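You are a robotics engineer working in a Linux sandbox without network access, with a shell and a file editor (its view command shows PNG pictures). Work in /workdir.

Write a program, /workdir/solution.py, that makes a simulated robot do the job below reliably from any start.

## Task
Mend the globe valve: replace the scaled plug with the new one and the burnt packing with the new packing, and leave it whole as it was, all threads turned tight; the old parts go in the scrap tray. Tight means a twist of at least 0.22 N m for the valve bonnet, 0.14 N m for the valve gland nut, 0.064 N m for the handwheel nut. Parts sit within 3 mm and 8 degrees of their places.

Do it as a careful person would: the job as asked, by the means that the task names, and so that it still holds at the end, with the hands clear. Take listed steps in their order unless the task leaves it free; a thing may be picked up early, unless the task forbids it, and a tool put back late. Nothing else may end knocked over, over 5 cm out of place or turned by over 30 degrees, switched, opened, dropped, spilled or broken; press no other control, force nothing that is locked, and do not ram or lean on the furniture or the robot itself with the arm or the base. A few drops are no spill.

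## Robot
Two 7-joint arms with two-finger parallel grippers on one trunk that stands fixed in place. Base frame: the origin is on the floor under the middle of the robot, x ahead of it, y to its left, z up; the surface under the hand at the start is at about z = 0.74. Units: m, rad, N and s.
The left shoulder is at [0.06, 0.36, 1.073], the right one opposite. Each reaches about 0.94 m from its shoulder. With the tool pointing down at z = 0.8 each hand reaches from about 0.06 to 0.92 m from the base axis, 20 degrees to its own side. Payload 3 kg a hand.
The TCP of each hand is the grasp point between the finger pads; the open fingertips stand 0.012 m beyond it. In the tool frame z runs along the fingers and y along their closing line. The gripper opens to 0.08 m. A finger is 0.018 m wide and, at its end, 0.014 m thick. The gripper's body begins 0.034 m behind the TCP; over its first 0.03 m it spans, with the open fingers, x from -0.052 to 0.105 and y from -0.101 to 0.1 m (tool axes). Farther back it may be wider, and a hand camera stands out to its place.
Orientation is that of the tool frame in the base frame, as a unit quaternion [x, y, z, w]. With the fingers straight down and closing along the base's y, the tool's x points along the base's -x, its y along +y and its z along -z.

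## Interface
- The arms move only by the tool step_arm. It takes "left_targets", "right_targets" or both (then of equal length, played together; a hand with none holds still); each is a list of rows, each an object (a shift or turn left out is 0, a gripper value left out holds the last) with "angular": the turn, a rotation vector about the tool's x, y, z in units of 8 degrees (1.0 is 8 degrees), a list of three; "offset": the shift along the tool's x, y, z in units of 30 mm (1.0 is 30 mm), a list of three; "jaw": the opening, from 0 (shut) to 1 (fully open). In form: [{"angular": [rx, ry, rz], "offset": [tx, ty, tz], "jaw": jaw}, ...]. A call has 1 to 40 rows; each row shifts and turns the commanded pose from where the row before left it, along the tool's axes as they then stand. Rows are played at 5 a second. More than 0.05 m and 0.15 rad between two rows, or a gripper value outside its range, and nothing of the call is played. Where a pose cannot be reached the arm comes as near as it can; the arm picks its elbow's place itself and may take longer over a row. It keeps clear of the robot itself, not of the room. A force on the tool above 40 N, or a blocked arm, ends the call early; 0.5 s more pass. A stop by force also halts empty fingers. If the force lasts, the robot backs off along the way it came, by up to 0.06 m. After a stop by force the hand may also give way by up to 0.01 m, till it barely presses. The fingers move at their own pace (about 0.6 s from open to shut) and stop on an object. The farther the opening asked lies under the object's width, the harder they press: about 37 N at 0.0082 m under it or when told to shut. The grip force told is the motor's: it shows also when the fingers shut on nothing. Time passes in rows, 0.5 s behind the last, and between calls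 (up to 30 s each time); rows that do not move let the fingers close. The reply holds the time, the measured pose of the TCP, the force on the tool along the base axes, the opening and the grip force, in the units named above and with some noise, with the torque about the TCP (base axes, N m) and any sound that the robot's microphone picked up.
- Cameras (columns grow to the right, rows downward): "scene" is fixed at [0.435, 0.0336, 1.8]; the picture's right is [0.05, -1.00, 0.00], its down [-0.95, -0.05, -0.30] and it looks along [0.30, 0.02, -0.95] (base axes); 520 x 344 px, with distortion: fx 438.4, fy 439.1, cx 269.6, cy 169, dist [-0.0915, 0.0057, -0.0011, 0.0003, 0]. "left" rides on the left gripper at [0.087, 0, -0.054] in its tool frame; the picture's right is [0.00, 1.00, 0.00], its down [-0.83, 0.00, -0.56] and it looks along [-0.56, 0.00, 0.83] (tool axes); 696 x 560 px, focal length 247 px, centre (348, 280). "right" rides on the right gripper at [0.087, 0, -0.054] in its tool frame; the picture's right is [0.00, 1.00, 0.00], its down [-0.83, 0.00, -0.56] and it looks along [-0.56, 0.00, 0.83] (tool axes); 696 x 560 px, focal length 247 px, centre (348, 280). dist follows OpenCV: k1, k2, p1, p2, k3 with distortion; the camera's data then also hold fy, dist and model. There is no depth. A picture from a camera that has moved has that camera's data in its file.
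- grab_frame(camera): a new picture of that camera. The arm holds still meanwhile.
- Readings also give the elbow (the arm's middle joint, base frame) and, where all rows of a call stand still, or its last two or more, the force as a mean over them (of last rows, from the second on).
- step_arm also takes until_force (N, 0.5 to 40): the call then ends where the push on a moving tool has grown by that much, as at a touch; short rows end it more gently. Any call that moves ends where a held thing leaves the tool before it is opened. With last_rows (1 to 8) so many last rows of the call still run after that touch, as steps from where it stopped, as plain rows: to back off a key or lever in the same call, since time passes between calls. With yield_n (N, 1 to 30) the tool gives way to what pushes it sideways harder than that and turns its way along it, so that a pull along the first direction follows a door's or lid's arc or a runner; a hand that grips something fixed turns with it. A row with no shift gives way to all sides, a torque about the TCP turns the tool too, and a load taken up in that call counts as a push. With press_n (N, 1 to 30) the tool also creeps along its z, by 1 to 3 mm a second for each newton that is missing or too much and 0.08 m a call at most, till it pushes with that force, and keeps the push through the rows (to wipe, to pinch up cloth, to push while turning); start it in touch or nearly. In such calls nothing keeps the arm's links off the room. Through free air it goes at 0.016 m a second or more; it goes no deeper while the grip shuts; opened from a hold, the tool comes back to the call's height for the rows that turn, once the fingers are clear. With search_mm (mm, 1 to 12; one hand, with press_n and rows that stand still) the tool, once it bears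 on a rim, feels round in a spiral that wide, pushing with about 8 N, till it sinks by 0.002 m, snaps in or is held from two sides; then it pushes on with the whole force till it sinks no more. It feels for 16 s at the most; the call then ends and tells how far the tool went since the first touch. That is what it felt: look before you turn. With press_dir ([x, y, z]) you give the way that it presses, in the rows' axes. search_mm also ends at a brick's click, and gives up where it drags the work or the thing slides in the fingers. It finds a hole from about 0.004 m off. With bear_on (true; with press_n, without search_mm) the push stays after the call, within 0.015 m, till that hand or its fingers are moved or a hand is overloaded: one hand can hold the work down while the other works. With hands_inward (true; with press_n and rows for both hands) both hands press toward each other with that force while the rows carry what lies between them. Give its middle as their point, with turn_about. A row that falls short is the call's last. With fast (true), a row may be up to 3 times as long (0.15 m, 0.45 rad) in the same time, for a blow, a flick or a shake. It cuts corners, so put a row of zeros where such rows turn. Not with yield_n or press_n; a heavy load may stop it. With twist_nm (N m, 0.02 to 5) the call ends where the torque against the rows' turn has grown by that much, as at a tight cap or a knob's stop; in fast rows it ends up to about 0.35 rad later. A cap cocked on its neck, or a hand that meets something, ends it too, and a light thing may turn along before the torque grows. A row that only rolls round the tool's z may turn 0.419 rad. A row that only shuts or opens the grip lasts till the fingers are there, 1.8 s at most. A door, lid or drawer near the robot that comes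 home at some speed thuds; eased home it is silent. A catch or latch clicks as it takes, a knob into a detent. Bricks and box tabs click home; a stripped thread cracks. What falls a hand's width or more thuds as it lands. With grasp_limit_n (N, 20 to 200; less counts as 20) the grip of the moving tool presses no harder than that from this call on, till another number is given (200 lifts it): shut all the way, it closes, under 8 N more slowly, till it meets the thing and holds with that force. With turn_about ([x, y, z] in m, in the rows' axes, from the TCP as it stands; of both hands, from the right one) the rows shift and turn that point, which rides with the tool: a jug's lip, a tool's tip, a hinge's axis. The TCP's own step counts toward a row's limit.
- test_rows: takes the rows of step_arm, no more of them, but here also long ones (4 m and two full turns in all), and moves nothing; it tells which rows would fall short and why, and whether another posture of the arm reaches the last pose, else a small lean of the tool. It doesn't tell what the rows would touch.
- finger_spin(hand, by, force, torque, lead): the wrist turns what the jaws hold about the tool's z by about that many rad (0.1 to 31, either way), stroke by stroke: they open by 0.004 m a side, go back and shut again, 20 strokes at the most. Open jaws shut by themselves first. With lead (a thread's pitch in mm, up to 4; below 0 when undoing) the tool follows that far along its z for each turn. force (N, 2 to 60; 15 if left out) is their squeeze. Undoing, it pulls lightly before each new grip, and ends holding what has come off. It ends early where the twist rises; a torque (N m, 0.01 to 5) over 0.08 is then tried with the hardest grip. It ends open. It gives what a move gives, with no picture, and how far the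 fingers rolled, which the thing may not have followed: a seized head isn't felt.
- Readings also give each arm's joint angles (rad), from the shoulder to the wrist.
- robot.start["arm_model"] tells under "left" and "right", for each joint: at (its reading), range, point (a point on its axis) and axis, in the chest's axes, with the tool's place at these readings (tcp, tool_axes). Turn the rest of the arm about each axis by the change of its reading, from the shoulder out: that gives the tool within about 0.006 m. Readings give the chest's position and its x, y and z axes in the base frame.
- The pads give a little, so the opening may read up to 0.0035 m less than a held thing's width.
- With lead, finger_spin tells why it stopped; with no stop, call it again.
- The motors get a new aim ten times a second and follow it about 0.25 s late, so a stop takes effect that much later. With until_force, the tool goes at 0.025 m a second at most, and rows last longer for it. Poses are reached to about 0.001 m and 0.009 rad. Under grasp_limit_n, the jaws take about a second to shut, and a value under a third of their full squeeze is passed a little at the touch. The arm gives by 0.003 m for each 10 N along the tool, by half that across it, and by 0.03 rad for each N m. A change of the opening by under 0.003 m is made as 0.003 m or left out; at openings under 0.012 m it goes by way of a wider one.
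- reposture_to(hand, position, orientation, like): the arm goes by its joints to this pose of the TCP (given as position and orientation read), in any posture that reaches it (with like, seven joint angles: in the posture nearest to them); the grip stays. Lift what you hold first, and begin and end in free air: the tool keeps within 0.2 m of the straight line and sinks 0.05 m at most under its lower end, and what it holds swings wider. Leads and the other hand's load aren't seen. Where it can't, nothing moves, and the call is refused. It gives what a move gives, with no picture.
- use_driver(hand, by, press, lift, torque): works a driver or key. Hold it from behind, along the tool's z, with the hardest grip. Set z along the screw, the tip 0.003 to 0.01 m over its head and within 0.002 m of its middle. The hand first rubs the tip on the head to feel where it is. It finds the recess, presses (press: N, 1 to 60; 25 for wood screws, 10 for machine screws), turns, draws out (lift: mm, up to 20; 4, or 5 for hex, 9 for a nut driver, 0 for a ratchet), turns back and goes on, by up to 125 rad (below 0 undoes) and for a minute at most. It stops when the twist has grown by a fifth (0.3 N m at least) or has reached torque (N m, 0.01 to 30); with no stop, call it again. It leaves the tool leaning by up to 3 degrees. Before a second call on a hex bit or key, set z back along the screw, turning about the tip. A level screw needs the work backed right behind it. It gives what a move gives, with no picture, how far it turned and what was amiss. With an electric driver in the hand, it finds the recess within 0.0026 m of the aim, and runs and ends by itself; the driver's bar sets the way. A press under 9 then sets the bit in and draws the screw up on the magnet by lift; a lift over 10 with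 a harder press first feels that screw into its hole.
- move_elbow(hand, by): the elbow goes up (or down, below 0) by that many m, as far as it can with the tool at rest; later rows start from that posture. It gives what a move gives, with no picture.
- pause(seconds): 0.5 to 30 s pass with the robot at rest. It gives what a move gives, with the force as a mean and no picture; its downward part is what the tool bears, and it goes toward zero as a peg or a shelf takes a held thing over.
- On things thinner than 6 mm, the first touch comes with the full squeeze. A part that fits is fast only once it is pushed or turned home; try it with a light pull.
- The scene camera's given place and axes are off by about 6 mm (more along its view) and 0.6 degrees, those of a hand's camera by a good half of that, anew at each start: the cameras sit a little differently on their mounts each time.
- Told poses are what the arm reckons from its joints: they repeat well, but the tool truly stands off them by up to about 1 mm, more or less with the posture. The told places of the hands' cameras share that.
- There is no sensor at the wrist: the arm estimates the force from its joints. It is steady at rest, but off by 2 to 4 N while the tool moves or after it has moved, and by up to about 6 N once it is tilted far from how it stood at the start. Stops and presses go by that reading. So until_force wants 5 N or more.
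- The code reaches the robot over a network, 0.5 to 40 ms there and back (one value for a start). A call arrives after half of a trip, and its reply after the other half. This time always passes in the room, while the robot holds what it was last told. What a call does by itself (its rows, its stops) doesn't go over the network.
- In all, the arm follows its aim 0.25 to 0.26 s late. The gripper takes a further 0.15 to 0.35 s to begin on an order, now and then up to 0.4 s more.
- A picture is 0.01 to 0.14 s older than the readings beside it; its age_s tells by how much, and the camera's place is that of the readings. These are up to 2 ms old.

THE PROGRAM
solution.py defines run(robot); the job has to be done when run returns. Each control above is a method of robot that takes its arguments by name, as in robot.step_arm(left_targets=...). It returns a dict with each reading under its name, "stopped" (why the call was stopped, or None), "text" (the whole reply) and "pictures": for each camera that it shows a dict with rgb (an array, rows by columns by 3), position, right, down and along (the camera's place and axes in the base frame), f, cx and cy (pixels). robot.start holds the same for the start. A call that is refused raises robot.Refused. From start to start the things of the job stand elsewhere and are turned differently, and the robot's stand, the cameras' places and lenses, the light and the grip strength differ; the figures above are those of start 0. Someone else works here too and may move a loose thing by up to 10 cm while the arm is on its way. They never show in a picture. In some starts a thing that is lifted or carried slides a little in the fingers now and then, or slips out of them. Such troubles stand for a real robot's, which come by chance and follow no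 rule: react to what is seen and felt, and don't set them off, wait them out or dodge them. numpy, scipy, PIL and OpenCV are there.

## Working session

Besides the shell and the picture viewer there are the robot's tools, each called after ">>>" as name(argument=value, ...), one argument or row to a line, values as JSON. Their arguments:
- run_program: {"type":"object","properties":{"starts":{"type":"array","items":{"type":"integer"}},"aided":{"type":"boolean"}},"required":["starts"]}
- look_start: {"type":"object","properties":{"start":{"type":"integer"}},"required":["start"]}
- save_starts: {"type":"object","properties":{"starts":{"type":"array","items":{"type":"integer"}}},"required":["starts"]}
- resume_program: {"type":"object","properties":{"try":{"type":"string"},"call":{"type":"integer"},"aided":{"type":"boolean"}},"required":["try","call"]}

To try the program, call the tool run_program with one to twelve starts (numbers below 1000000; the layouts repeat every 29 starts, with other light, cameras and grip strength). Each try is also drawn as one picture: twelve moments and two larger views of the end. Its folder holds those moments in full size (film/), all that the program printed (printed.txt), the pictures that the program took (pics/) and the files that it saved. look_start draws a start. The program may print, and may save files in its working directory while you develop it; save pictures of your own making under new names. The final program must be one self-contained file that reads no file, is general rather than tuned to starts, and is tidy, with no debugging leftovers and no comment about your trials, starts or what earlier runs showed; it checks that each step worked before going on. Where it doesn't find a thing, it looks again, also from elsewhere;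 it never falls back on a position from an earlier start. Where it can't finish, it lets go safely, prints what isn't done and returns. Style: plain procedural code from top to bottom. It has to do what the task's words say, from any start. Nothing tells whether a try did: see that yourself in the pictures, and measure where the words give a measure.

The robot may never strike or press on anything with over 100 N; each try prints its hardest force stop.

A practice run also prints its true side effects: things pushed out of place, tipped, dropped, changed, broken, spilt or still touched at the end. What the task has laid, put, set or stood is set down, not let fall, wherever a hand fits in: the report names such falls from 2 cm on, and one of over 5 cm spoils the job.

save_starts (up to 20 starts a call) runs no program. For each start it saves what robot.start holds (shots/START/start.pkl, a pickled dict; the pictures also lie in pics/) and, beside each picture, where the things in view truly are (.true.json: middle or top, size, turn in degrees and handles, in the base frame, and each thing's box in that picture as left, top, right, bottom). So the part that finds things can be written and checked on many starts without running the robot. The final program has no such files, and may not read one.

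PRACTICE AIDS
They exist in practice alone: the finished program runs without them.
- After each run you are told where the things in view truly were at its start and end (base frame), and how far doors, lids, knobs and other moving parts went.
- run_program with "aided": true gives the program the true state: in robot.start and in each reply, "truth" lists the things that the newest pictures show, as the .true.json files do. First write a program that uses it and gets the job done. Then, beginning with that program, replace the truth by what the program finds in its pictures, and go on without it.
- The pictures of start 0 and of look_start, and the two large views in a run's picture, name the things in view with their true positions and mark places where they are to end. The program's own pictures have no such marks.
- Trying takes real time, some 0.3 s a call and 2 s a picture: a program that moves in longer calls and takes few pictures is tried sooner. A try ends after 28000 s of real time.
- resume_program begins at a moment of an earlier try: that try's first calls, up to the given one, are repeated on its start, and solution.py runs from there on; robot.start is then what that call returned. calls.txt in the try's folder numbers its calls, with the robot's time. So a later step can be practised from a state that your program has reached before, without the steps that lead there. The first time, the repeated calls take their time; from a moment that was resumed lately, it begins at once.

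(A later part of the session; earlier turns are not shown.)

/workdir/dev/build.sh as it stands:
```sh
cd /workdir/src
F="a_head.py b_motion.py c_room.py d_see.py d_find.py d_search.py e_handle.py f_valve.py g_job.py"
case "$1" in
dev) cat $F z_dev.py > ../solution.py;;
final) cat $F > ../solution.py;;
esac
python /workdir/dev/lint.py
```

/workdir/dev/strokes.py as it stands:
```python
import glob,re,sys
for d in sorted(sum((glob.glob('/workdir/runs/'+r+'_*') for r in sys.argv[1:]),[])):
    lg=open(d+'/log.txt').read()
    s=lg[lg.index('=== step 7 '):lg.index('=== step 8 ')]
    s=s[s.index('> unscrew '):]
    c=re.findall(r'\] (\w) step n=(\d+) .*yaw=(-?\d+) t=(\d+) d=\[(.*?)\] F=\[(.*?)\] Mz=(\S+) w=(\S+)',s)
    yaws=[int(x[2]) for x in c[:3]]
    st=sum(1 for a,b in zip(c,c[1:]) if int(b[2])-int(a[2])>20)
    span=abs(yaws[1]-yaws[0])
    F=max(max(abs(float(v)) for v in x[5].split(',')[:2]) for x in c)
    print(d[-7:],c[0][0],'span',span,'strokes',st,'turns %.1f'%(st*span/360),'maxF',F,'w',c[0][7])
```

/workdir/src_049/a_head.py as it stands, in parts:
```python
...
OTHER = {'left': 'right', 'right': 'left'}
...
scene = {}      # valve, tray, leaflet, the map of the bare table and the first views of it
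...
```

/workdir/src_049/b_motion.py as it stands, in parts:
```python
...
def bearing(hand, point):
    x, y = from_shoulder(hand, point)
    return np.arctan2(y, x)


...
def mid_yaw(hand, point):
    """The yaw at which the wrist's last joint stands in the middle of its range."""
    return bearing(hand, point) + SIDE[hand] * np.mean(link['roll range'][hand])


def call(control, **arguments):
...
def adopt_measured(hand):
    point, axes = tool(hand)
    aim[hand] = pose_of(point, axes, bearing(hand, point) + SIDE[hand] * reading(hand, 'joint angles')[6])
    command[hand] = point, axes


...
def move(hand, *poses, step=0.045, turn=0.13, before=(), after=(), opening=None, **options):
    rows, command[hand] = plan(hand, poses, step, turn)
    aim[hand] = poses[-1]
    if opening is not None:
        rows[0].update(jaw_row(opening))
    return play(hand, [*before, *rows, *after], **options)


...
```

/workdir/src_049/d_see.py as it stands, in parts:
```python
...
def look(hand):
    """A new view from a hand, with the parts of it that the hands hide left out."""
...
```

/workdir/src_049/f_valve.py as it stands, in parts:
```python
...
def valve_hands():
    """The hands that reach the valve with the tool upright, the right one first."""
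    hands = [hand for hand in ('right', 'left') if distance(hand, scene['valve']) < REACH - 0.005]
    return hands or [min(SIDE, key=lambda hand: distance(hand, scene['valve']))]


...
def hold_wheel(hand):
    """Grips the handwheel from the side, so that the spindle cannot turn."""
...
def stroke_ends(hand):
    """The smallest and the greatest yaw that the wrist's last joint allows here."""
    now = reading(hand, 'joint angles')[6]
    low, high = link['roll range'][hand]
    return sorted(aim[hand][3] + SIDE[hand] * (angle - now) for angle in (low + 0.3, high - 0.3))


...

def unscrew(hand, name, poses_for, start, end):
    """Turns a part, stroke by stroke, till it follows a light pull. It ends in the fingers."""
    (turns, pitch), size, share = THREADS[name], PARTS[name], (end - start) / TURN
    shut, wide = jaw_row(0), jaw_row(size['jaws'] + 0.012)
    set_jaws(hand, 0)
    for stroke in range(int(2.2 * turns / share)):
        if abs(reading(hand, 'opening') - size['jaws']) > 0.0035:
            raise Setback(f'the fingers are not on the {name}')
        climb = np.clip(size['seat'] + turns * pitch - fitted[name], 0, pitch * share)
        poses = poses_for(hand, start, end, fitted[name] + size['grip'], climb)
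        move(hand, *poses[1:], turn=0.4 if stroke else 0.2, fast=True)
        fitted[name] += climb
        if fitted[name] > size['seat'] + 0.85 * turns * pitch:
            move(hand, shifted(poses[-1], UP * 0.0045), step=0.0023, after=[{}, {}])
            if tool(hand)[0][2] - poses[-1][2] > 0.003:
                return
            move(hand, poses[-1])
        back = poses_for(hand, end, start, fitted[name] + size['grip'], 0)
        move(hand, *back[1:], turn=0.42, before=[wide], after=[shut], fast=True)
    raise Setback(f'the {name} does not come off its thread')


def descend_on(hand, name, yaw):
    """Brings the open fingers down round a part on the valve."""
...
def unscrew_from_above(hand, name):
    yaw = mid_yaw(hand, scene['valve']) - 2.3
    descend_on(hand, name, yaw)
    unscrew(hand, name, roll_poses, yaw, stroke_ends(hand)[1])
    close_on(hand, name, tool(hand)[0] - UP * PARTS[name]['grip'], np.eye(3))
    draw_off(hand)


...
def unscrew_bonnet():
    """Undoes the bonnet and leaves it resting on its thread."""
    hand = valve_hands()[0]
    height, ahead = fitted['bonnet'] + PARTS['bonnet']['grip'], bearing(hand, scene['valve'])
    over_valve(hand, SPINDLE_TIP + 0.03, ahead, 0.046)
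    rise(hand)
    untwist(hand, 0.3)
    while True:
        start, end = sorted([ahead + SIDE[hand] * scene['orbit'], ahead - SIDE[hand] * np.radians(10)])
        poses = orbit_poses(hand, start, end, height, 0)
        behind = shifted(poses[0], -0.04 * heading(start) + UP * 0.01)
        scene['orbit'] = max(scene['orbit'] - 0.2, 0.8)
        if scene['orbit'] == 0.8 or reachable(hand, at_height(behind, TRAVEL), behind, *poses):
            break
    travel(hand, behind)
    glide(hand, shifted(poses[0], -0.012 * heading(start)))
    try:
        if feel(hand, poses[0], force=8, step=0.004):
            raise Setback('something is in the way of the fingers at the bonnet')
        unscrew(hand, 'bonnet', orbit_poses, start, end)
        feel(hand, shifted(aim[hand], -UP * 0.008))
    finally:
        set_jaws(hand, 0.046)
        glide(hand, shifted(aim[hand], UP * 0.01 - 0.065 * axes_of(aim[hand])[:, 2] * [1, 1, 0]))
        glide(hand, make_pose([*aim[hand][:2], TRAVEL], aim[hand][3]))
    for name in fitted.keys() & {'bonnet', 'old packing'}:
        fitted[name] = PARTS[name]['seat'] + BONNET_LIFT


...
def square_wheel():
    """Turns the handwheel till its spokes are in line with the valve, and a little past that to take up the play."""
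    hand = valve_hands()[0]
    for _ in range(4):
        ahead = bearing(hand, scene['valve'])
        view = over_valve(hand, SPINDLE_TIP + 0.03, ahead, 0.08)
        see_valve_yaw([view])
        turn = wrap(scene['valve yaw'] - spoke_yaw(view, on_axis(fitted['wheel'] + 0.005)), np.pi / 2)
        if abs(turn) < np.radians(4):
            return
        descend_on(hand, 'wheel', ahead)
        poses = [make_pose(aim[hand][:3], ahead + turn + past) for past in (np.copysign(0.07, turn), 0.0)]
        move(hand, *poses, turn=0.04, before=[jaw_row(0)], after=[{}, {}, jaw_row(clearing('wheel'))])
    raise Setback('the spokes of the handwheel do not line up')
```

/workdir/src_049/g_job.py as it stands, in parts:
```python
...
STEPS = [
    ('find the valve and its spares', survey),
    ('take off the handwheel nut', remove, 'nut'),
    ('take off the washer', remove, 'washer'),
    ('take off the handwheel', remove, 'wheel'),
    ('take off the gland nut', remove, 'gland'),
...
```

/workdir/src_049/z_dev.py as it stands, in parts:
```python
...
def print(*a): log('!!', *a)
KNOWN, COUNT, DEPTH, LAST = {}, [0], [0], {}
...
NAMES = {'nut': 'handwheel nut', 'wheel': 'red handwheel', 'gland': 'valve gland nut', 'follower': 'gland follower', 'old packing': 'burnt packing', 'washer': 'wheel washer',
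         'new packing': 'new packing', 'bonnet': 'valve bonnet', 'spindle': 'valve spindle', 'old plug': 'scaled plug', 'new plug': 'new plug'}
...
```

```bash
cd /workdir && sed -n '/=== step 7 /,/=== step 8 /p' runs/047_start90/log.txt | cut -c1-175 | head -42; echo; sed -n '/=== step 7 /,/=== step 8 /p' runs/047_start91/log.txt | cut -c1-175 | sed -n '14,24p'
```

```text
=== step 7 undo the bonnet call=227 t=314
 #228 [315] l step n=3  p=[0.5153 0.019  0.97  ] yaw=-52 t=0 d=[ 0.1 -0.   0. ] F=[-2.3, 0.0, -0.5] Mz=0.12 w=0.0306 q3=-0.2 q7=-0.3
 #230 [317] l step n=4  p=[0.7349 0.0793 0.9699] yaw=-23 t=0 d=[ 0.1 -0.2 -0.1] F=[0.3, -0.8, -0.2] Mz=0.1 w=0.0456 q3=-0.3 q7=-0.1
 #231 [318] l step n=1  p=[0.7351 0.079  0.9458] yaw=-23 t=0 d=[ 0.3 -0.5  0.3] F=[-1.0, -1.4, 0.8] Mz=0.12 w=0.0456 q3=-0.3 q7=-0.1
 #233 pic left
@V 0.54 [0.7351 0.0794] [ 0.1 -0.6]
 #236 [322] l step n=12  p=[0.6986 0.1022 0.9696] yaw=-213 t=38 d=[-0.3 -0.4 -0.4] F=[-0.5, -0.5, 0.0] Mz=0.02 w=0.0456 q3=0.5 q7=-3.2
 #237 [322] l step n=2  p=[0.6989 0.1018 0.8631] yaw=-213 t=38 d=[-0.  -0.8  1.1] F=[-1.8, -1.8, 1.2] Mz=0.14 w=0.0456 q3=0.2 q7=-3.1
 #238 [323] l step n=1  p=[0.7223 0.0876 0.8519] yaw=-213 t=38 d=[-0.2  0.1 -0.1] F=[-1.9, -0.5, -1.3] Mz=0.12 w=0.0456 q3=0.2 q7=-3.1
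 #239 [324] l step n=3 {'until_force': 8} p=[0.7323 0.0809 0.8517] yaw=-213 t=38 d=[-0.3 -0.2 -0.3] F=[0.1, -0.1, 0.8] Mz=0.07 w=0.0456 q3=0.2 q7=-3.1
> unscrew left bonnet -0.568402450082432 1.3514597271113304 t=324
  #240 [326] l step n=1  p=[0.7325 0.0811 0.8518] yaw=-213 t=38 d=[-0.1  0.  -0.2] F=[0.4, 0.3, 1.0] Mz=0.07 w=0.0281 q3=0.2 q7=-3.1
  #241 [330] l step n=16  p=[0.7342 0.0768 0.8525] yaw=-103 t=38 d=[-0.3  0.3  0. ] F=[-1.5, 0.5, -0.4] Mz=0.1 w=0.0279 q3=-1.0 q7=-1.4
  #242 [333] l step n=10  p=[0.7329 0.0808 0.8551] yaw=-213 t=38 d=[ 0.3 -0.3  2.6] F=[0.1, -1.2, 5.6] Mz=0.1 w=0.0283 q3=0.2 q7=-3.2
  #243 [335] l step n=8  p=[0.734  0.0775 0.855 ] yaw=-103 t=38 d=[-0.5  1.   2.1] F=[-7.4, 0.1, 6.3] Mz=0.06 w=0.0283 q3=-1.1 q7=-1.4
  #244 [339] l step n=10  p=[0.7322 0.0808 0.8541] yaw=-213 t=38 d=[-0.4 -0.3  1.2] F=[-1.8, 0.6, 0.7] Mz=0.1 w=0.0284 q3=0.2 q7=-3.2
  #245 [341] l step n=8  p=[0.7334 0.0761 0.8542] yaw=-103 t=38 d=[-1.1 -0.4  0.8] F=[-5.4, 0.1, 1.1] Mz=-0.06 w=0.0278 q3=-1.1 q7=-1.4
  #246 [345] l step n=10  p=[0.7331 0.0813 0.8545] yaw=-213 t=38 d=[0.5 0.2 1.1] F=[-1.0, -0.7, 0.7] Mz=0.15 w=0.0282 q3=0.3 q7=-3.3
  #247 [347] l step n=8  p=[0.7336 0.0789 0.8546] yaw=-103 t=38 d=[-0.9  2.4  0.8] F=[-5.7, 3.2, 5.0] Mz=0.21 w=0.0281 q3=-1.1 q7=-1.4
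  #248 [351] l step n=10  p=[0.7325 0.0809 0.8548] yaw=-213 t=38 d=[-0.1 -0.2  1. ] F=[-2.2, -0.1, 2.4] Mz=0.08 w=0.0286 q3=0.2 q7=-3.3
  #249 [353] l step n=8  p=[0.7333 0.0788 0.8549] yaw=-103 t=38 d=[-1.2  2.3  0.6] F=[-6.3, 3.8, 4.3] Mz=0.09 w=0.0286 q3=-1.1 q7=-1.4
  #250 [357] l step n=10  p=[0.7326 0.0805 0.8554] yaw=-213 t=38 d=[-0.  -0.6  1.1] F=[-2.3, -1.6, 1.7] Mz=0.26 w=0.0281 q3=0.2 q7=-3.3
  #251 [359] l step n=8  p=[0.733  0.0787 0.8557] yaw=-103 t=38 d=[-1.5  2.2  1. ] F=[-9.3, 4.8, 2.4] Mz=0.01 w=0.0277 q3=-1.1 q7=-1.4
  #252 [363] l step n=10  p=[0.7331 0.081  0.856 ] yaw=-213 t=38 d=[ 0.5 -0.1  1.2] F=[1.7, -2.5, 2.1] Mz=0.11 w=0.0284 q3=0.2 q7=-3.2
  #253 [365] l step n=8  p=[0.7333 0.0801 0.8558] yaw=-103 t=38 d=[-1.2  3.6  0.6] F=[-9.8, 5.9, 6.3] Mz=0.13 w=0.0284 q3=-1.1 q7=-1.4
  #254 [369] l step n=10  p=[0.7329 0.0806 0.8568] yaw=-213 t=38 d=[ 0.3 -0.5  1.6] F=[1.5, -1.9, 2.4] Mz=-0.03 w=0.0285 q3=0.2 q7=-3.2
  #255 [371] l step n=8  p=[0.733  0.0804 0.8569] yaw=-103 t=38 d=[-1.5  3.9  1.2] F=[-12.9, 7.5, 2.6] Mz=-0.13 w=0.0284 q3=-1.1 q7=-1.4
  #256 [375] l step n=10  p=[0.7321 0.0808 0.8565] yaw=-213 t=38 d=[-0.5 -0.3  0.8] F=[-1.4, 0.5, 1.5] Mz=-0.12 w=0.0277 q3=0.2 q7=-3.3
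  #257 [377] l step n=8  p=[0.7328 0.08   0.8566] yaw=-103 t=38 d=[-1.7  3.5  0.5] F=[-10.4, 7.6, 2.9] Mz=0.0 w=0.0277 q3=-1.1 q7=-1.5
  #258 [381] l step n=10  p=[0.7324 0.0808 0.8563] yaw=-213 t=38 d=[-0.2 -0.3  0.2] F=[-3.4, 0.3, 3.1] Mz=-0.04 w=0.0285 q3=0.3 q7=-3.4
  #259 [383] l step n=8  p=[0.7332 0.0793 0.8568] yaw=-103 t=38 d=[-1.3  2.8  0.2] F=[-11.2, 6.5, 1.3] Mz=0.08 w=0.0284 q3=-1.1 q7=-1.5
  #260 [387] l step n=10  p=[0.7325 0.0807 0.8572] yaw=-213 t=38 d=[-0.1 -0.4  0.6] F=[-1.2, -0.9, 3.2] Mz=0.0 w=0.0287 q3=0.3 q7=-3.4
  #261 [389] l step n=8  p=[0.7333 0.0799 0.8574] yaw=-103 t=38 d=[-1.2  3.4  0.4] F=[-8.8, 5.4, 4.2] Mz=0.16 w=0.0286 q3=-1.1 q7=-1.4
  #262 [393] l step n=10  p=[0.7332 0.0811 0.8583] yaw=-213 t=38 d=[0.6 0.  1.3] F=[1.1, 1.7, 2.0] Mz=0.1 w=0.0277 q3=0.3 q7=-3.3
  #263 [395] l step n=8  p=[0.7333 0.0805 0.8586] yaw=-103 t=38 d=[-1.2  4.   1.1] F=[-7.8, 7.6, 3.2] Mz=0.06 w=0.0277 q3=-1.1 q7=-1.5
  #264 [396] l step n=4  p=[0.7333 0.0805 0.8586] yaw=-103 t=38 d=[-1.2  4.  -3.4] F=[-7.0, 5.8, -5.4] Mz=0.04 w=0.0277 q3=-1.1 q7=-1.5
  #265 [397] l step n=1  p=[0.7333 0.0805 0.8586] yaw=-103 t=38 d=[-1.2  4.   1.1] F=[-6.6, 7.7, 2.3] Mz=0.04 w=0.0277 q3=-1.1 q7=-1.5
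  #266 [401] l step n=10  p=[0.7331 0.0816 0.859 ] yaw=-213 t=38 d=[0.5 0.5 1.5] F=[2.5, 0.2, 2.7] Mz=-0.07 w=0.0283 q3=0.3 q7=-3.3
  #267 [403] l step n=8  p=[0.7335 0.0803 0.8592] yaw=-103 t=38 d=[-1.   3.8  1.2] F=[-8.9, 6.9, 3.7] Mz=0.01 w=0.0283 q3=-1.1 q7=-1.5
  #268 [405] l step n=4  p=[0.7336 0.0803 0.8592] yaw=-103 t=38 d=[-0.9  3.8 -3.3] F=[-6.9, 5.0, -4.7] Mz=0.01 w=0.0283 q3=-1.1 q7=-1.5
  #269 [405] l step n=1  p=[0.7336 0.0803 0.8592] yaw=-103 t=38 d=[-0.9  3.8  1.2] F=[-9.2, 6.3, 3.3] Mz=0.0 w=0.0283 q3=-1.1 q7=-1.5
  #270 [409] l step n=10  p=[0.733  0.0813 0.8598] yaw=-213 t=38 d=[0.4 0.2 1.8] F=[-0.3, 0.2, 2.3] Mz=0.2 w=0.0285 q3=0.2 q7=-3.3

 #245 [326] r step n=3 {'until_force': 8} p=[0.6837 0.0327 0.8519] yaw=112 t=38 d=[ 0.1  0.5 -0.1] F=[-1.2, -1.5, -0.4] Mz=0.22 w=0.0455 q3=-0.0 q7=-1.0
> unscrew right bonnet -1.1879362771512172 0.7319259000425453 t=326
  #246 [327] r step n=1  p=[0.6838 0.0329 0.8519] yaw=112 t=38 d=[ 0.2  0.7 -0.1] F=[-1.1, -0.3, 0.3] Mz=0.21 w=0.0285 q3=-0.0 q7=-1.0
  #247 [331] r step n=16  p=[0.6819 0.0273 0.852 ] yaw=222 t=38 d=[-0.6 -0.1 -0.5] F=[-4.3, -4.9, 0.1] Mz=-0.04 w=0.0281 q3=0.4 q7=-2.5
  #248 [335] r step n=10  p=[0.6837 0.0328 0.853 ] yaw=112 t=38 d=[0.1 0.6 0.5] F=[3.2, 2.5, 0.3] Mz=0.04 w=0.0285 q3=-0.0 q7=-1.0
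  #249 [337] r step n=8  p=[0.6822 0.0274 0.8526] yaw=222 t=38 d=[-0.3 -0.  -0.3] F=[5.7, 2.5, 0.1] Mz=-0.12 w=0.0285 q3=0.4 q7=-2.4
  #250 [341] r step n=10  p=[0.6838 0.0329 0.8524] yaw=112 t=38 d=[ 0.2  0.7 -0.5] F=[6.8, -0.3, -5.9] Mz=0.17 w=0.0285 q3=0.0 q7=-1.0
  #251 [343] r step n=8  p=[0.6813 0.0268 0.8527] yaw=222 t=38 d=[-1.2 -0.6 -0.7] F=[-0.2, -1.7, -5.5] Mz=-0.06 w=0.0278 q3=0.4 q7=-2.4
  #252 [346] r step n=10  p=[0.6839 0.0322 0.8547] yaw=112 t=38 d=[ 0.3 -0.   1.3] F=[4.7, 0.5, -1.7] Mz=0.11 w=0.0281 q3=0.0 q7=-1.0
  #253 [349] r step n=8  p=[0.6821 0.0276 0.8545] yaw=222 t=38 d=[-0.4  0.2  0.7] F=[4.9, -0.1, 0.0] Mz=0.0 w=0.0281 q3=0.4 q7=-2.4
  #254 [353] r step n=10  p=[0.6837 0.0325 0.8556] yaw=112 t=38 d=[0.1 0.3 1.8] F=[-0.6, -1.1, -0.9] Mz=-0.02 w=0.0285 q3=0.0 q7=-1.0
```

```bash
cd /workdir && python - <<'E'
p='src/f_valve.py'; s=open(p).read()
def sub(a,b):
    global s
    assert s.count(a)==1,a
    s=s.replace(a,b)
sub('def unscrew(hand, name, poses_for, start, end):','def unscrew(hand, name, poses_for, start, end, pace):')
sub("move(hand, *poses[1:], turn=0.4 if stroke else 0.2, fast=True)","move(hand, *poses[1:], turn=pace if stroke else min(pace, 0.2), fast=True)")
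sub("move(hand, *back[1:], turn=0.42, before=[wide], after=[shut], fast=True)","move(hand, *back[1:], turn=pace, before=[wide], after=[shut], fast=True)")
sub("unscrew(hand, name, roll_poses, yaw, stroke_ends(hand)[1])","unscrew(hand, name, roll_poses, yaw, stroke_ends(hand)[1], 0.4)")
sub("unscrew(hand, 'bonnet', orbit_poses, start, end)","unscrew(hand, 'bonnet', orbit_poses, start, end, 0.14)")
open(p,'w').write(s)
E
echo '{"resume":"047_start90","step":7,"last":8}' > dev/cfg.json; sh dev/build.sh dev
```

```text
unused {'os', 'time'}
lines 1881 long []
```

>>> resume_program(
  try="047_start90",
  call=227,
  aided=true,
)

```text
start 90: the program ran to its end; ended at 580 s after 109 calls; force stops 0; side effects: none; picture: runs/053_start90/film.png
truly, at the start (base frame, m): new plug middle [0.679, 0.36, 0.774], turned 156.0 degrees; new packing middle [0.908, 0.369, 0.745], turned 25.0 degrees; red handwheel middle [0.735, 0.08, 0.9], turned -90.0 degrees; wheel washer middle [0.735, 0.08, 0.907], turned -90.0 degrees; valve bonnet middle [0.735, 0.08, 0.836], turned -90.0 degrees; valve gland nut middle [0.735, 0.08, 0.868], turned -90.0 degrees; handwheel nut middle [0.735, 0.08, 0.916], turned -90.0 degrees; globe scrap top [0.745, -0.167, 0.744], turned -54.0 degrees
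truly, at the end (base frame, m): new plug middle [0.679, 0.36, 0.774], turned 156.0 degrees; new packing middle [0.908, 0.369, 0.745], turned 25.0 degrees; valve spindle middle [0.735, 0.08, 0.87], turned -86.0 degrees; gland follower middle [0.515, 0.02, 0.744], turned -119.0 degrees; red handwheel middle [0.595, 0.18, 0.745], turned -86.0 degrees; wheel washer middle [0.604, 0.02, 0.742], turned -99.0 degrees; valve bonnet middle [0.735, 0.08, 0.842], turned 108.0 degrees; valve gland nut middle [0.525, 0.11, 0.756], turned -10.0 degrees; handwheel nut middle [0.605, 0.1, 0.746], turned 63.0 degrees; burnt packing middle [0.736, -0.15, 0.749], turned 30.0 degrees; globe scrap top [0.745, -0.167, 0.744], turned -54.0 degrees; yellow duster middle [0.518, -0.645, 0.759], its own corners [[0.622, -0.724, 0.756], [0.555, -0.627, 0.743], [0.515, -0.489, 0.741], [0.435, -0.733, 0.741]], 35% lying open
```

```bash
cd /workdir && python dev/strokes.py 053; sed -n '/=== step 7 /,/=== step 8 /p' runs/053_start90/log.txt | cut -c1-140 | sed -n '12,16p;28,36p'
```

```text
start90 l span 110 strokes 15 turns 4.6 maxF 4.0 w 0.0281
  #240 [326] l step n=1  p=[0.7322 0.081  0.8519] yaw=-213 t=38 d=[-0.2  0.  -0.1] F=[0.2, 0.2, 1.2] Mz=0.12 w=0.0281 q3=0.2 q7=-3.1
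  #241 [331] l step n=24  p=[0.7342 0.0765 0.8524] yaw=-103 t=38 d=[-0.1  0.1 -0.1] F=[-1.2, 0.5, -1.8] Mz=0.07 w=0.0279 q3=-1.0 q7=-1.4
  #242 [338] l step n=26  p=[0.7332 0.0808 0.8533] yaw=-213 t=38 d=[ 0.8 -0.2  0.8] F=[0.3, -1.5, 3.0] Mz=0.0 w=0.0285 q3=0.2 q7=-3.2
  #243 [343] l step n=24  p=[0.7343 0.0769 0.8536] yaw=-103 t=38 d=[0.  0.5 0.7] F=[-0.1, 1.1, 2.1] Mz=0.14 w=0.0285 q3=-1.1 q7=-1.4
  #244 [349] l step n=26  p=[0.7331 0.0807 0.8545] yaw=-213 t=38 d=[ 0.7 -0.3  1.6] F=[0.4, -3.3, 1.9] Mz=0.16 w=0.0284 q3=0.2 q7=-3.2
  #256 [422] l step n=26  p=[0.7328 0.0801 0.8568] yaw=-213 t=38 d=[ 0.4 -0.9  1.1] F=[3.0, -2.0, 2.7] Mz=-0.03 w=0.0278 q3=0.2 q7=-3.2
  #257 [427] l step n=24  p=[0.7339 0.0766 0.857 ] yaw=-103 t=38 d=[-0.4  0.2  0.9] F=[0.8, -1.9, 0.2] Mz=0.12 w=0.0277 q3=-1.1 q7=-1.4
  #258 [433] l step n=26  p=[0.7329 0.0801 0.8572] yaw=-213 t=38 d=[ 0.5 -0.9  1.1] F=[0.7, -3.2, 0.5] Mz=0.1 w=0.0285 q3=0.2 q7=-3.2
  #259 [439] l step n=24  p=[0.7338 0.0767 0.8576] yaw=-103 t=38 d=[-0.5  0.3  1. ] F=[-3.7, -0.7, 2.1] Mz=0.07 w=0.0283 q3=-1.1 q7=-1.4
  #260 [445] l step n=26  p=[0.7329 0.0802 0.858 ] yaw=-213 t=38 d=[ 0.5 -0.8  1.4] F=[-0.4, -0.1, 2.9] Mz=0.11 w=0.0285 q3=0.3 q7=-3.2
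  #261 [451] l step n=24  p=[0.7338 0.0769 0.8579] yaw=-103 t=38 d=[-0.5  0.5  0.9] F=[-2.7, -0.6, 0.3] Mz=-0.03 w=0.0285 q3=-1.1 q7=-1.4
  #262 [457] l step n=26  p=[0.7326 0.0807 0.8579] yaw=-213 t=38 d=[ 0.2 -0.3  0.9] F=[-0.4, -0.5, 1.9] Mz=-0.11 w=0.0279 q3=0.2 q7=-3.2
  #263 [463] l step n=24  p=[0.734  0.0766 0.858 ] yaw=-103 t=38 d=[-0.3  0.2  0.5] F=[-2.5, 0.5, 1.3] Mz=0.15 w=0.0278 q3=-1.1 q7=-1.4
  #264 [464] l step n=4  p=[0.734  0.0766 0.858 ] yaw=-103 t=38 d=[-0.3  0.2 -4. ] F=[0.9, -1.6, -9.8] Mz=0.22 w=0.0278 q3=-1.1 q7=-1.4
```

```bash
cd /workdir && echo '{}' > dev/cfg.json && rm -rf src_053 && cp -r src src_053 && sh dev/build.sh final && cp solution.py final_054.py && diff final_050.py solution.py
```

```text
unused set()
lines 1879 long []
1500c1500
< def unscrew(hand, name, poses_for, start, end):
---
> def unscrew(hand, name, poses_for, start, end, pace):
1510c1510
<         move(hand, *poses[1:], turn=0.4 if stroke else 0.2, fast=True)
---
>         move(hand, *poses[1:], turn=pace if stroke else min(pace, 0.2), fast=True)
1518c1518
<         move(hand, *back[1:], turn=0.42, before=[wide], after=[shut], fast=True)
---
>         move(hand, *back[1:], turn=pace, before=[wide], after=[shut], fast=True)
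1557c1557
<     unscrew(hand, name, roll_poses, yaw, stroke_ends(hand)[1])
---
>     unscrew(hand, name, roll_poses, yaw, stroke_ends(hand)[1], 0.4)
1587c1587
<         unscrew(hand, 'bonnet', orbit_poses, start, end)
---
>         unscrew(hand, 'bonnet', orbit_poses, start, end, 0.14)
```

>>> run_program(
  starts=[1019,1020,1021,1022,1023,1024,1025,1026,1027,1028,1047,1033],
  aided=false,
)

```text
start 1019: the program ran to its end; ended at 1105 s after 666 calls; force stops 0; side effects: none; picture: runs/054_start1019/film.png
truly, at the start (base frame, m): new plug middle [0.821, 0.319, 0.765], turned 92.0 degrees; new packing middle [0.576, 0.137, 0.745], turned 3.0 degrees; red handwheel middle [0.685, 0.03, 0.9], turned -90.0 degrees; wheel washer middle [0.685, 0.03, 0.907], turned -90.0 degrees; valve bonnet middle [0.685, 0.03, 0.836], turned -90.0 degrees; valve gland nut middle [0.685, 0.03, 0.868], turned -90.0 degrees; handwheel nut middle [0.685, 0.03, 0.916], turned -90.0 degrees; globe scrap top [0.716, -0.219, 0.744], turned -74.0 degrees; valve spares board middle [0.661, 0.311, 0.75], turned -102.0 degrees; globe valve body middle [0.685, 0.03, 0.781], turned -90.0 degrees; scrap tray middle [0.716, -0.219, 0.751], turned -74.0 degrees
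truly, at the end (base frame, m): valve spindle middle [0.683, 0.03, 0.87], turned -89.0 degrees; red handwheel middle [0.683, 0.03, 0.9], turned -87.0 degrees; wheel washer middle [0.683, 0.03, 0.907], turned -85.0 degrees; valve bonnet middle [0.683, 0.03, 0.836], turned -6.0 degrees; valve gland nut middle [0.683, 0.03, 0.868], turned 87.0 degrees; handwheel nut middle [0.683, 0.03, 0.916], turned 164.0 degrees; scaled plug middle [0.72, -0.239, 0.769], turned -114.0 degrees; burnt packing middle [0.71, -0.2, 0.749], turned 33.0 degrees; globe scrap top [0.716, -0.219, 0.744], turned -74.0 degrees; yellow duster middle [0.468, -0.695, 0.759], its own corners [[0.571, -0.775, 0.756], [0.504, -0.677, 0.743], [0.465, -0.539, 0.741], [0.385, -0.784, 0.741]], 35% lying open
Setback while trying to fit the handwheel: the wheel slipped in the fingers.
The valve is mended.

start 1020: the program ran to its end; ended at 1058 s after 651 calls; force stops 0; side effects: none; picture: runs/054_start1020/film.png
truly, at the start (base frame, m): new plug middle [0.723, 0.392, 0.774], turned 55.0 degrees; new packing middle [0.696, 0.257, 0.754], turned -51.0 degrees; red handwheel middle [0.635, 0.03, 0.9], turned -90.0 degrees; wheel washer middle [0.635, 0.03, 0.907], turned -90.0 degrees; valve bonnet middle [0.635, 0.03, 0.836], turned -90.0 degrees; valve gland nut middle [0.635, 0.03, 0.868], turned -90.0 degrees; handwheel nut middle [0.635, 0.03, 0.916], turned -90.0 degrees; globe scrap top [0.615, -0.176, 0.744], turned -71.0 degrees; scrap tray middle [0.615, -0.176, 0.751], turned -71.0 degrees; valve spares board middle [0.659, 0.304, 0.75], turned -80.0 degrees; globe valve body middle [0.635, 0.03, 0.781], turned -90.0 degrees
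truly, at the end (base frame, m): valve spindle middle [0.633, 0.03, 0.87], turned -87.0 degrees; red handwheel middle [0.633, 0.03, 0.9], turned -86.0 degrees; wheel washer middle [0.633, 0.03, 0.907], turned -76.0 degrees; valve bonnet middle [0.634, 0.031, 0.836], turned -6.0 degrees; valve gland nut middle [0.634, 0.031, 0.868], turned 90.0 degrees; handwheel nut middle [0.633, 0.03, 0.916], turned 166.0 degrees; scaled plug middle [0.62, -0.196, 0.769], turned -109.0 degrees; burnt packing middle [0.607, -0.155, 0.749], turned -79.0 degrees; globe scrap top [0.615, -0.176, 0.744], turned -71.0 degrees; yellow duster middle [0.418, -0.695, 0.759], its own corners [[0.522, -0.774, 0.756], [0.455, -0.677, 0.743], [0.415, -0.539, 0.741], [0.335, -0.783, 0.741]], 35% lying open
Setback while trying to fit the gland follower: the follower has moved.
The valve is mended.

start 1021: the program ran to its end; ended at 1109 s after 662 calls; force stops 0; side effects: none; picture: runs/054_start1021/film.png
truly, at the start (base frame, m): new plug middle [0.68, 0.357, 0.774], turned 134.0 degrees; new packing middle [0.791, 0.272, 0.745], turned -124.0 degrees; red handwheel middle [0.635, 0.03, 0.9], turned -90.0 degrees; wheel washer middle [0.635, 0.03, 0.907], turned -90.0 degrees; valve bonnet middle [0.635, 0.03, 0.836], turned -90.0 degrees; valve gland nut middle [0.635, 0.03, 0.868], turned -90.0 degrees; handwheel nut middle [0.635, 0.03, 0.916], turned -90.0 degrees; globe scrap top [0.668, -0.178, 0.744], turned -69.0 degrees; scrap tray middle [0.668, -0.178, 0.751], turned -69.0 degrees
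truly, at the end (base frame, m): valve spindle middle [0.633, 0.031, 0.87], turned -88.0 degrees; red handwheel middle [0.633, 0.031, 0.9], turned -88.0 degrees; wheel washer middle [0.633, 0.03, 0.907], turned -51.0 degrees; valve bonnet middle [0.633, 0.031, 0.836], turned -3.0 degrees; valve gland nut middle [0.633, 0.031, 0.868], turned 91.0 degrees; handwheel nut middle [0.633, 0.031, 0.916], turned 167.0 degrees; scaled plug middle [0.676, -0.195, 0.769], turned -111.0 degrees; burnt packing middle [0.66, -0.159, 0.749], turned -87.0 degrees; globe scrap top [0.668, -0.178, 0.744], turned -69.0 degrees; yellow duster middle [0.418, -0.695, 0.759], its own corners [[0.522, -0.774, 0.756], [0.455, -0.677, 0.743], [0.415, -0.539, 0.741], [0.335, -0.783, 0.741]], 35% lying open
Setback while trying to fit the handwheel: the wheel has moved.
The valve is mended.

start 1022: the program ran to its end; ended at 1489 s after 947 calls; force stops 0; side effects: none; picture: runs/054_start1022/film.png
truly, at the start (base frame, m): new plug middle [0.574, 0.202, 0.774], turned -107.0 degrees; new packing middle [0.755, 0.268, 0.745], turned 64.0 degrees; red handwheel middle [0.635, -0.02, 0.9], turned -90.0 degrees; wheel washer middle [0.635, -0.02, 0.907], turned -90.0 degrees; valve bonnet middle [0.635, -0.02, 0.836], turned -90.0 degrees; valve gland nut middle [0.635, -0.02, 0.868], turned -90.0 degrees; handwheel nut middle [0.635, -0.02, 0.916], turned -90.0 degrees; globe scrap top [0.608, -0.223, 0.744], turned -89.0 degrees; valve spares board middle [0.613, 0.218, 0.75], turned -92.0 degrees; scrap tray middle [0.608, -0.223, 0.751], turned -89.0 degrees; globe valve body middle [0.635, -0.02, 0.781], turned -90.0 degrees
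truly, at the end (base frame, m): valve spindle middle [0.635, -0.02, 0.87], turned -89.0 degrees; red handwheel middle [0.636, -0.02, 0.9], turned -87.0 degrees; wheel washer middle [0.636, -0.02, 0.907], turned -115.0 degrees; valve bonnet middle [0.636, -0.02, 0.836], turned -5.0 degrees; valve gland nut middle [0.636, -0.02, 0.868], turned 147.0 degrees; handwheel nut middle [0.635, -0.02, 0.916], turned -98.0 degrees; scaled plug middle [0.611, -0.243, 0.769], turned -110.0 degrees; burnt packing middle [0.609, -0.203, 0.749], turned 15.0 degrees; globe scrap top [0.608, -0.223, 0.744], turned -89.0 degrees; yellow duster middle [0.418, -0.745, 0.759], its own corners [[0.522, -0.824, 0.756], [0.455, -0.727, 0.743], [0.415, -0.589, 0.741], [0.335, -0.833, 0.741]], 35% lying open
Setback while trying to take off the handwheel nut: the nut slipped in the fingers.
Setback while trying to fit the new plug: the new plug slipped in the fingers.
Setback while trying to fit the new plug: the new plug slipped in the fingers.
Setback while trying to fit the new plug: the left arm did not get through: out of reach.
Setback while trying to fit the spindle and the bonnet: the spindle slipped in the fingers.
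Setback while trying to tighten the handwheel nut: the nut has moved.
Setback while trying to tighten the handwheel nut: the right arm did not get through: out of reach.
The valve is mended.

start 1023: the program ran to its end; ended at 1077 s after 657 calls; force stops 0; side effects: none; picture: runs/054_start1023/film.png
truly, at the start (base frame, m): new plug middle [0.832, 0.174, 0.765], turned 71.0 degrees; new packing middle [0.773, -0.044, 0.745], turned -161.0 degrees; red handwheel middle [0.685, -0.12, 0.9], turned -90.0 degrees; wheel washer middle [0.685, -0.12, 0.907], turned -90.0 degrees; valve bonnet middle [0.685, -0.12, 0.836], turned -90.0 degrees; valve gland nut middle [0.685, -0.12, 0.868], turned -90.0 degrees; handwheel nut middle [0.685, -0.12, 0.916], turned -90.0 degrees; globe scrap top [0.719, -0.324, 0.744], turned -88.0 degrees; scrap tray middle [0.719, -0.324, 0.751], turned -88.0 degrees; valve spares board middle [0.66, 0.163, 0.75], turned -98.0 degrees; globe valve body middle [0.685, -0.12, 0.781], turned -90.0 degrees
truly, at the end (base frame, m): valve spindle middle [0.684, -0.12, 0.87], turned -95.0 degrees; red handwheel middle [0.684, -0.12, 0.9], turned -90.0 degrees; wheel washer middle [0.684, -0.121, 0.907], turned -85.0 degrees; valve bonnet middle [0.684, -0.12, 0.836], turned -15.0 degrees; valve gland nut middle [0.684, -0.12, 0.868], turned 76.0 degrees; handwheel nut middle [0.684, -0.12, 0.916], turned -79.0 degrees; scaled plug middle [0.72, -0.344, 0.769], turned -109.0 degrees; burnt packing middle [0.716, -0.305, 0.749], turned -93.0 degrees; globe scrap top [0.719, -0.324, 0.744], turned -88.0 degrees
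The valve is mended.

start 1024: the program ran to its end; ended at 1041 s after 629 calls; force stops 0; side effects: none; picture: runs/054_start1024/film.png
truly, at the start (base frame, m): new plug middle [0.636, 0.198, 0.774], turned -159.0 degrees; new packing middle [0.583, 0.042, 0.745], turned -4.0 degrees; red handwheel middle [0.685, -0.07, 0.9], turned -90.0 degrees; wheel washer middle [0.685, -0.07, 0.907], turned -90.0 degrees; valve bonnet middle [0.685, -0.07, 0.836], turned -90.0 degrees; valve gland nut middle [0.685, -0.07, 0.868], turned -90.0 degrees; handwheel nut middle [0.685, -0.07, 0.916], turned -90.0 degrees; globe scrap top [0.716, -0.3, 0.744], turned -94.0 degrees; valve spares board middle [0.69, 0.189, 0.75], turned -88.0 degrees
truly, at the end (base frame, m): valve spindle middle [0.684, -0.07, 0.87], turned -90.0 degrees; red handwheel middle [0.684, -0.07, 0.9], turned -89.0 degrees; wheel washer middle [0.684, -0.07, 0.907], turned -139.0 degrees; valve bonnet middle [0.684, -0.07, 0.836], turned -83.0 degrees; valve gland nut middle [0.684, -0.07, 0.868], turned 21.0 degrees; handwheel nut middle [0.684, -0.07, 0.916], turned -55.0 degrees; scaled plug middle [0.715, -0.319, 0.769], turned -111.0 degrees; burnt packing middle [0.716, -0.279, 0.749], turned 31.0 degrees; globe scrap top [0.716, -0.3, 0.744], turned -94.0 degrees
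The valve is mended.

start 1025: the program ran to its end; ended at 1163 s after 685 calls; force stops 0; side effects: none; picture: runs/054_start1025/film.png
truly, at the start (base frame, m): new plug middle [0.695, 0.234, 0.765], turned -90.0 degrees; new packing middle [0.83, 0.114, 0.745], turned -127.0 degrees; red handwheel middle [0.685, -0.12, 0.9], turned -90.0 degrees; wheel washer middle [0.685, -0.12, 0.907], turned -90.0 degrees; valve bonnet middle [0.685, -0.12, 0.836], turned -90.0 degrees; valve gland nut middle [0.685, -0.12, 0.868], turned -90.0 degrees; handwheel nut middle [0.685, -0.12, 0.916], turned -90.0 degrees; globe scrap top [0.66, -0.339, 0.744], turned -89.0 degrees; valve spares board middle [0.695, 0.12, 0.75], turned -90.0 degrees; scrap tray middle [0.66, -0.339, 0.751], turned -89.0 degrees; globe valve body middle [0.685, -0.12, 0.781], turned -90.0 degrees
truly, at the end (base frame, m): valve spindle middle [0.684, -0.12, 0.87], turned -95.0 degrees; red handwheel middle [0.684, -0.12, 0.9], turned -89.0 degrees; wheel washer middle [0.684, -0.119, 0.907], turned -70.0 degrees; valve bonnet middle [0.684, -0.12, 0.836], turned -16.0 degrees; valve gland nut middle [0.684, -0.12, 0.868], turned 77.0 degrees; handwheel nut middle [0.684, -0.12, 0.916], turned -81.0 degrees; scaled plug middle [0.66, -0.359, 0.769], turned -111.0 degrees; burnt packing middle [0.66, -0.319, 0.749], turned -87.0 degrees; globe scrap top [0.66, -0.339, 0.744], turned -89.0 degrees
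The valve is mended.

start 1026: the program ran to its end; ended at 1245 s after 734 calls; force stops 0; side effects: none; picture: runs/054_start1026/film.png
truly, at the start (base frame, m): new plug middle [0.77, 0.204, 0.774], turned 21.0 degrees; new packing middle [0.6, -0.051, 0.745], turned 22.0 degrees; red handwheel middle [0.685, -0.07, 0.9], turned -90.0 degrees; wheel washer middle [0.685, -0.07, 0.907], turned -90.0 degrees; valve bonnet middle [0.685, -0.07, 0.836], turned -90.0 degrees; valve gland nut middle [0.685, -0.07, 0.868], turned -90.0 degrees; handwheel nut middle [0.685, -0.07, 0.916], turned -90.0 degrees; globe scrap top [0.712, -0.275, 0.744], turned -69.0 degrees; scrap tray middle [0.712, -0.275, 0.751], turned -69.0 degrees; globe valve body middle [0.685, -0.07, 0.781], turned -90.0 degrees
truly, at the end (base frame, m): valve spindle middle [0.684, -0.069, 0.87], turned -90.0 degrees; red handwheel middle [0.684, -0.069, 0.9], turned -90.0 degrees; wheel washer middle [0.684, -0.069, 0.907], turned -90.0 degrees; valve bonnet middle [0.684, -0.07, 0.836], turned 65.0 degrees; valve gland nut middle [0.684, -0.07, 0.868], turned 119.0 degrees; handwheel nut middle [0.684, -0.069, 0.916], turned 153.0 degrees; scaled plug middle [0.72, -0.294, 0.769], turned -109.0 degrees; burnt packing middle [0.704, -0.257, 0.749], turned -118.0 degrees; globe scrap top [0.712, -0.275, 0.744], turned -69.0 degrees
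Setback while trying to lift out the bonnet and the spindle: the spindle is caught on the valve.
The valve is mended.

start 1027: the program ran to its end; ended at 1125 s after 686 calls; force stops 0; side effects: none; picture: runs/054_start1027/film.png
truly, at the start (base frame, m): new plug middle [0.744, 0.284, 0.765], turned -152.0 degrees; new packing middle [0.884, 0.23, 0.749], turned 89.0 degrees; red handwheel middle [0.735, -0.07, 0.9], turned -90.0 degrees; wheel washer middle [0.735, -0.07, 0.907], turned -90.0 degrees; valve bonnet middle [0.735, -0.07, 0.836], turned -90.0 degrees; valve gland nut middle [0.735, -0.07, 0.868], turned -90.0 degrees; handwheel nut middle [0.735, -0.07, 0.916], turned -90.0 degrees; globe scrap top [0.704, -0.283, 0.744], turned -73.0 degrees
truly, at the end (base frame, m): valve spindle middle [0.734, -0.069, 0.87], turned -93.0 degrees; red handwheel middle [0.734, -0.069, 0.9], turned -90.0 degrees; wheel washer middle [0.734, -0.069, 0.907], turned -114.0 degrees; valve bonnet middle [0.734, -0.07, 0.836], turned -18.0 degrees; valve gland nut middle [0.734, -0.07, 0.868], turned 132.0 degrees; handwheel nut middle [0.734, -0.069, 0.916], turned 151.0 degrees; scaled plug middle [0.71, -0.301, 0.769], turned -109.0 degrees; burnt packing middle [0.698, -0.26, 0.749], turned -93.0 degrees; globe scrap top [0.704, -0.283, 0.744], turned -73.0 degrees
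The valve is mended.

start 1028: the program ran to its end; ended at 1045 s after 625 calls; force stops 0; side effects: none; picture: runs/054_start1028/film.png
truly, at the start (base frame, m): new plug middle [0.72, 0.233, 0.774], turned -163.0 degrees; new packing middle [0.586, 0.223, 0.754], turned 32.0 degrees; red handwheel middle [0.635, -0.02, 0.9], turned -90.0 degrees; wheel washer middle [0.635, -0.02, 0.907], turned -90.0 degrees; valve bonnet middle [0.635, -0.02, 0.836], turned -90.0 degrees; valve gland nut middle [0.635, -0.02, 0.868], turned -90.0 degrees; handwheel nut middle [0.635, -0.02, 0.916], turned -90.0 degrees; globe scrap top [0.618, -0.271, 0.744], turned -80.0 degrees
truly, at the end (base frame, m): valve spindle middle [0.633, -0.021, 0.87], turned -92.0 degrees; red handwheel middle [0.632, -0.021, 0.9], turned -92.0 degrees; wheel washer middle [0.632, -0.021, 0.907], turned 21.0 degrees; valve bonnet middle [0.633, -0.021, 0.836], turned -2.0 degrees; valve gland nut middle [0.633, -0.021, 0.868], turned 136.0 degrees; handwheel nut middle [0.633, -0.021, 0.916], turned -63.0 degrees; scaled plug middle [0.622, -0.291, 0.769], turned -114.0 degrees; burnt packing middle [0.612, -0.251, 0.749], turned 30.0 degrees; globe scrap top [0.618, -0.271, 0.744], turned -80.0 degrees; yellow duster middle [0.418, -0.745, 0.759], its own corners [[0.521, -0.825, 0.756], [0.454, -0.727, 0.743], [0.415, -0.589, 0.741], [0.335, -0.834, 0.741]], 35% lying open
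The valve is mended.

start 1047: the program ran to its end; ended at 1261 s after 762 calls; force stops 0; side effects: none; picture: runs/054_start1047/film.png
truly, at the start (base frame, m): new plug middle [0.679, 0.36, 0.774], turned 156.0 degrees; new packing middle [0.908, 0.369, 0.745], turned 25.0 degrees; red handwheel middle [0.735, 0.08, 0.9], turned -90.0 degrees; wheel washer middle [0.735, 0.08, 0.907], turned -90.0 degrees; valve bonnet middle [0.735, 0.08, 0.836], turned -90.0 degrees; valve gland nut middle [0.735, 0.08, 0.868], turned -90.0 degrees; handwheel nut middle [0.735, 0.08, 0.916], turned -90.0 degrees; globe scrap top [0.745, -0.167, 0.744], turned -54.0 degrees; valve spares board middle [0.727, 0.316, 0.75], turned -95.0 degrees; scrap tray middle [0.745, -0.167, 0.751], turned -54.0 degrees
truly, at the end (base frame, m): valve spindle middle [0.733, 0.08, 0.87], turned -99.0 degrees; red handwheel middle [0.733, 0.081, 0.9], turned -95.0 degrees; wheel washer middle [0.732, 0.081, 0.907], turned -87.0 degrees; valve bonnet middle [0.733, 0.081, 0.836], turned -1.0 degrees; valve gland nut middle [0.733, 0.081, 0.868], turned 94.0 degrees; handwheel nut middle [0.733, 0.08, 0.916], turned 144.0 degrees; scaled plug middle [0.758, -0.184, 0.769], turned -71.0 degrees; burnt packing middle [0.732, -0.15, 0.749], turned -72.0 degrees; globe scrap top [0.745, -0.167, 0.744], turned -54.0 degrees; yellow duster middle [0.518, -0.645, 0.759], its own corners [[0.622, -0.724, 0.756], [0.555, -0.627, 0.743], [0.515, -0.489, 0.741], [0.435, -0.733, 0.741]], 35% lying open
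The valve is mended.

start 1033: the program ran to its end; ended at 1135 s after 686 calls; force stops 0; side effects: none; picture: runs/054_start1033/film.png
truly, at the start (base frame, m): new plug middle [0.831, 0.306, 0.765], turned -101.0 degrees; new packing middle [0.84, 0.29, 0.745], turned 157.0 degrees; red handwheel middle [0.785, -0.07, 0.9], turned -90.0 degrees; wheel washer middle [0.785, -0.07, 0.907], turned -90.0 degrees; valve bonnet middle [0.785, -0.07, 0.836], turned -90.0 degrees; valve gland nut middle [0.785, -0.07, 0.868], turned -90.0 degrees; handwheel nut middle [0.785, -0.07, 0.916], turned -90.0 degrees; globe scrap top [0.753, -0.339, 0.744], turned -79.0 degrees
truly, at the end (base frame, m): valve spindle middle [0.785, -0.07, 0.87], turned -89.0 degrees; red handwheel middle [0.785, -0.07, 0.9], turned -89.0 degrees; wheel washer middle [0.785, -0.07, 0.907], turned -82.0 degrees; valve bonnet middle [0.785, -0.07, 0.836], turned -81.0 degrees; valve gland nut middle [0.785, -0.07, 0.868], turned 117.0 degrees; handwheel nut middle [0.785, -0.07, 0.916], turned -73.0 degrees; scaled plug middle [0.759, -0.36, 0.769], turned -112.0 degrees; burnt packing middle [0.751, -0.32, 0.749], turned -154.0 degrees; globe scrap top [0.753, -0.339, 0.744], turned -79.0 degrees
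Setback while trying to fit the new packing: something is in the way of the fingers at the new packing.
The valve is mended.
```

```bash
cd /workdir && python - <<'E'
p='src/f_valve.py'; s=open(p).read()
def sub(a,b):
    global s
    assert s.count(a)==1,a
    s=s.replace(a,b)
sub("if abs(turn) < np.radians(4):","if abs(turn) < np.radians(3):")
sub("np.copysign(0.07, turn)","np.copysign(0.14, turn)")
sub("""    hand = valve_hands()[0]
    for _ in range(4):
        ahead = bearing(hand, scene['valve'])
        view""","""    hand = valve_hands()[0]
    for allowed in np.radians([3, 3, 4, 5]):
        ahead = bearing(hand, scene['valve'])
        view""")
sub("if abs(turn) < np.radians(3):","if abs(turn) < allowed:")
open(p,'w').write(s)
E
cat > dev/nutprobe.py <<'E'
_gather = gather_scrap
def probe():
    hand = valve_hands()[0]
    def angles():
        look(hand)
        return {k: KNOWN[NAMES[k]].get('yaw') for k in ('spindle', 'wheel', 'nut', 'gland', 'bonnet')}
    builtins.print('squared', angles())
    hold_wheel(OTHER[hand])
    descend_on(hand, 'nut', mid_yaw(hand, scene['valve']))
    builtins.print('held', angles())
    for T in (0.07, 0.09, 0.12, 0.2):
        r = call('finger_spin', hand=hand, by=-0.6, force=30, torque=T); adopt_measured(hand)
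        builtins.print(-T, [l[:60] for l in r['text'].split('\n') if l.startswith(('fingers', 'stopped'))], angles())
STEPS[-1] = ('probe', probe)
E
echo '{"resume":"047_start81","step":19,"extra":"nutprobe.py"}' > dev/cfg.json; sh dev/build.sh dev; sed -n '/^def square_wheel/,$p' src/f_valve.py
```

```text
unused {'time', 'os'}
lines 1881 long []
def square_wheel():
    """Turns the handwheel till its spokes are in line with the valve, and a little past that to take up the play."""
    hand = valve_hands()[0]
    for allowed in np.radians([3, 3, 4, 5]):
        ahead = bearing(hand, scene['valve'])
        view = over_valve(hand, SPINDLE_TIP + 0.03, ahead, 0.08)
        see_valve_yaw([view])
        turn = wrap(scene['valve yaw'] - spoke_yaw(view, on_axis(fitted['wheel'] + 0.005)), np.pi / 2)
        if abs(turn) < allowed:
            return
        descend_on(hand, 'wheel', ahead)
        poses = [make_pose(aim[hand][:3], ahead + turn + past) for past in (np.copysign(0.14, turn), 0.0)]
        move(hand, *poses, turn=0.04, before=[jaw_row(0)], after=[{}, {}, jaw_row(clearing('wheel'))])
    raise Setback('the spokes of the handwheel do not line up')
```

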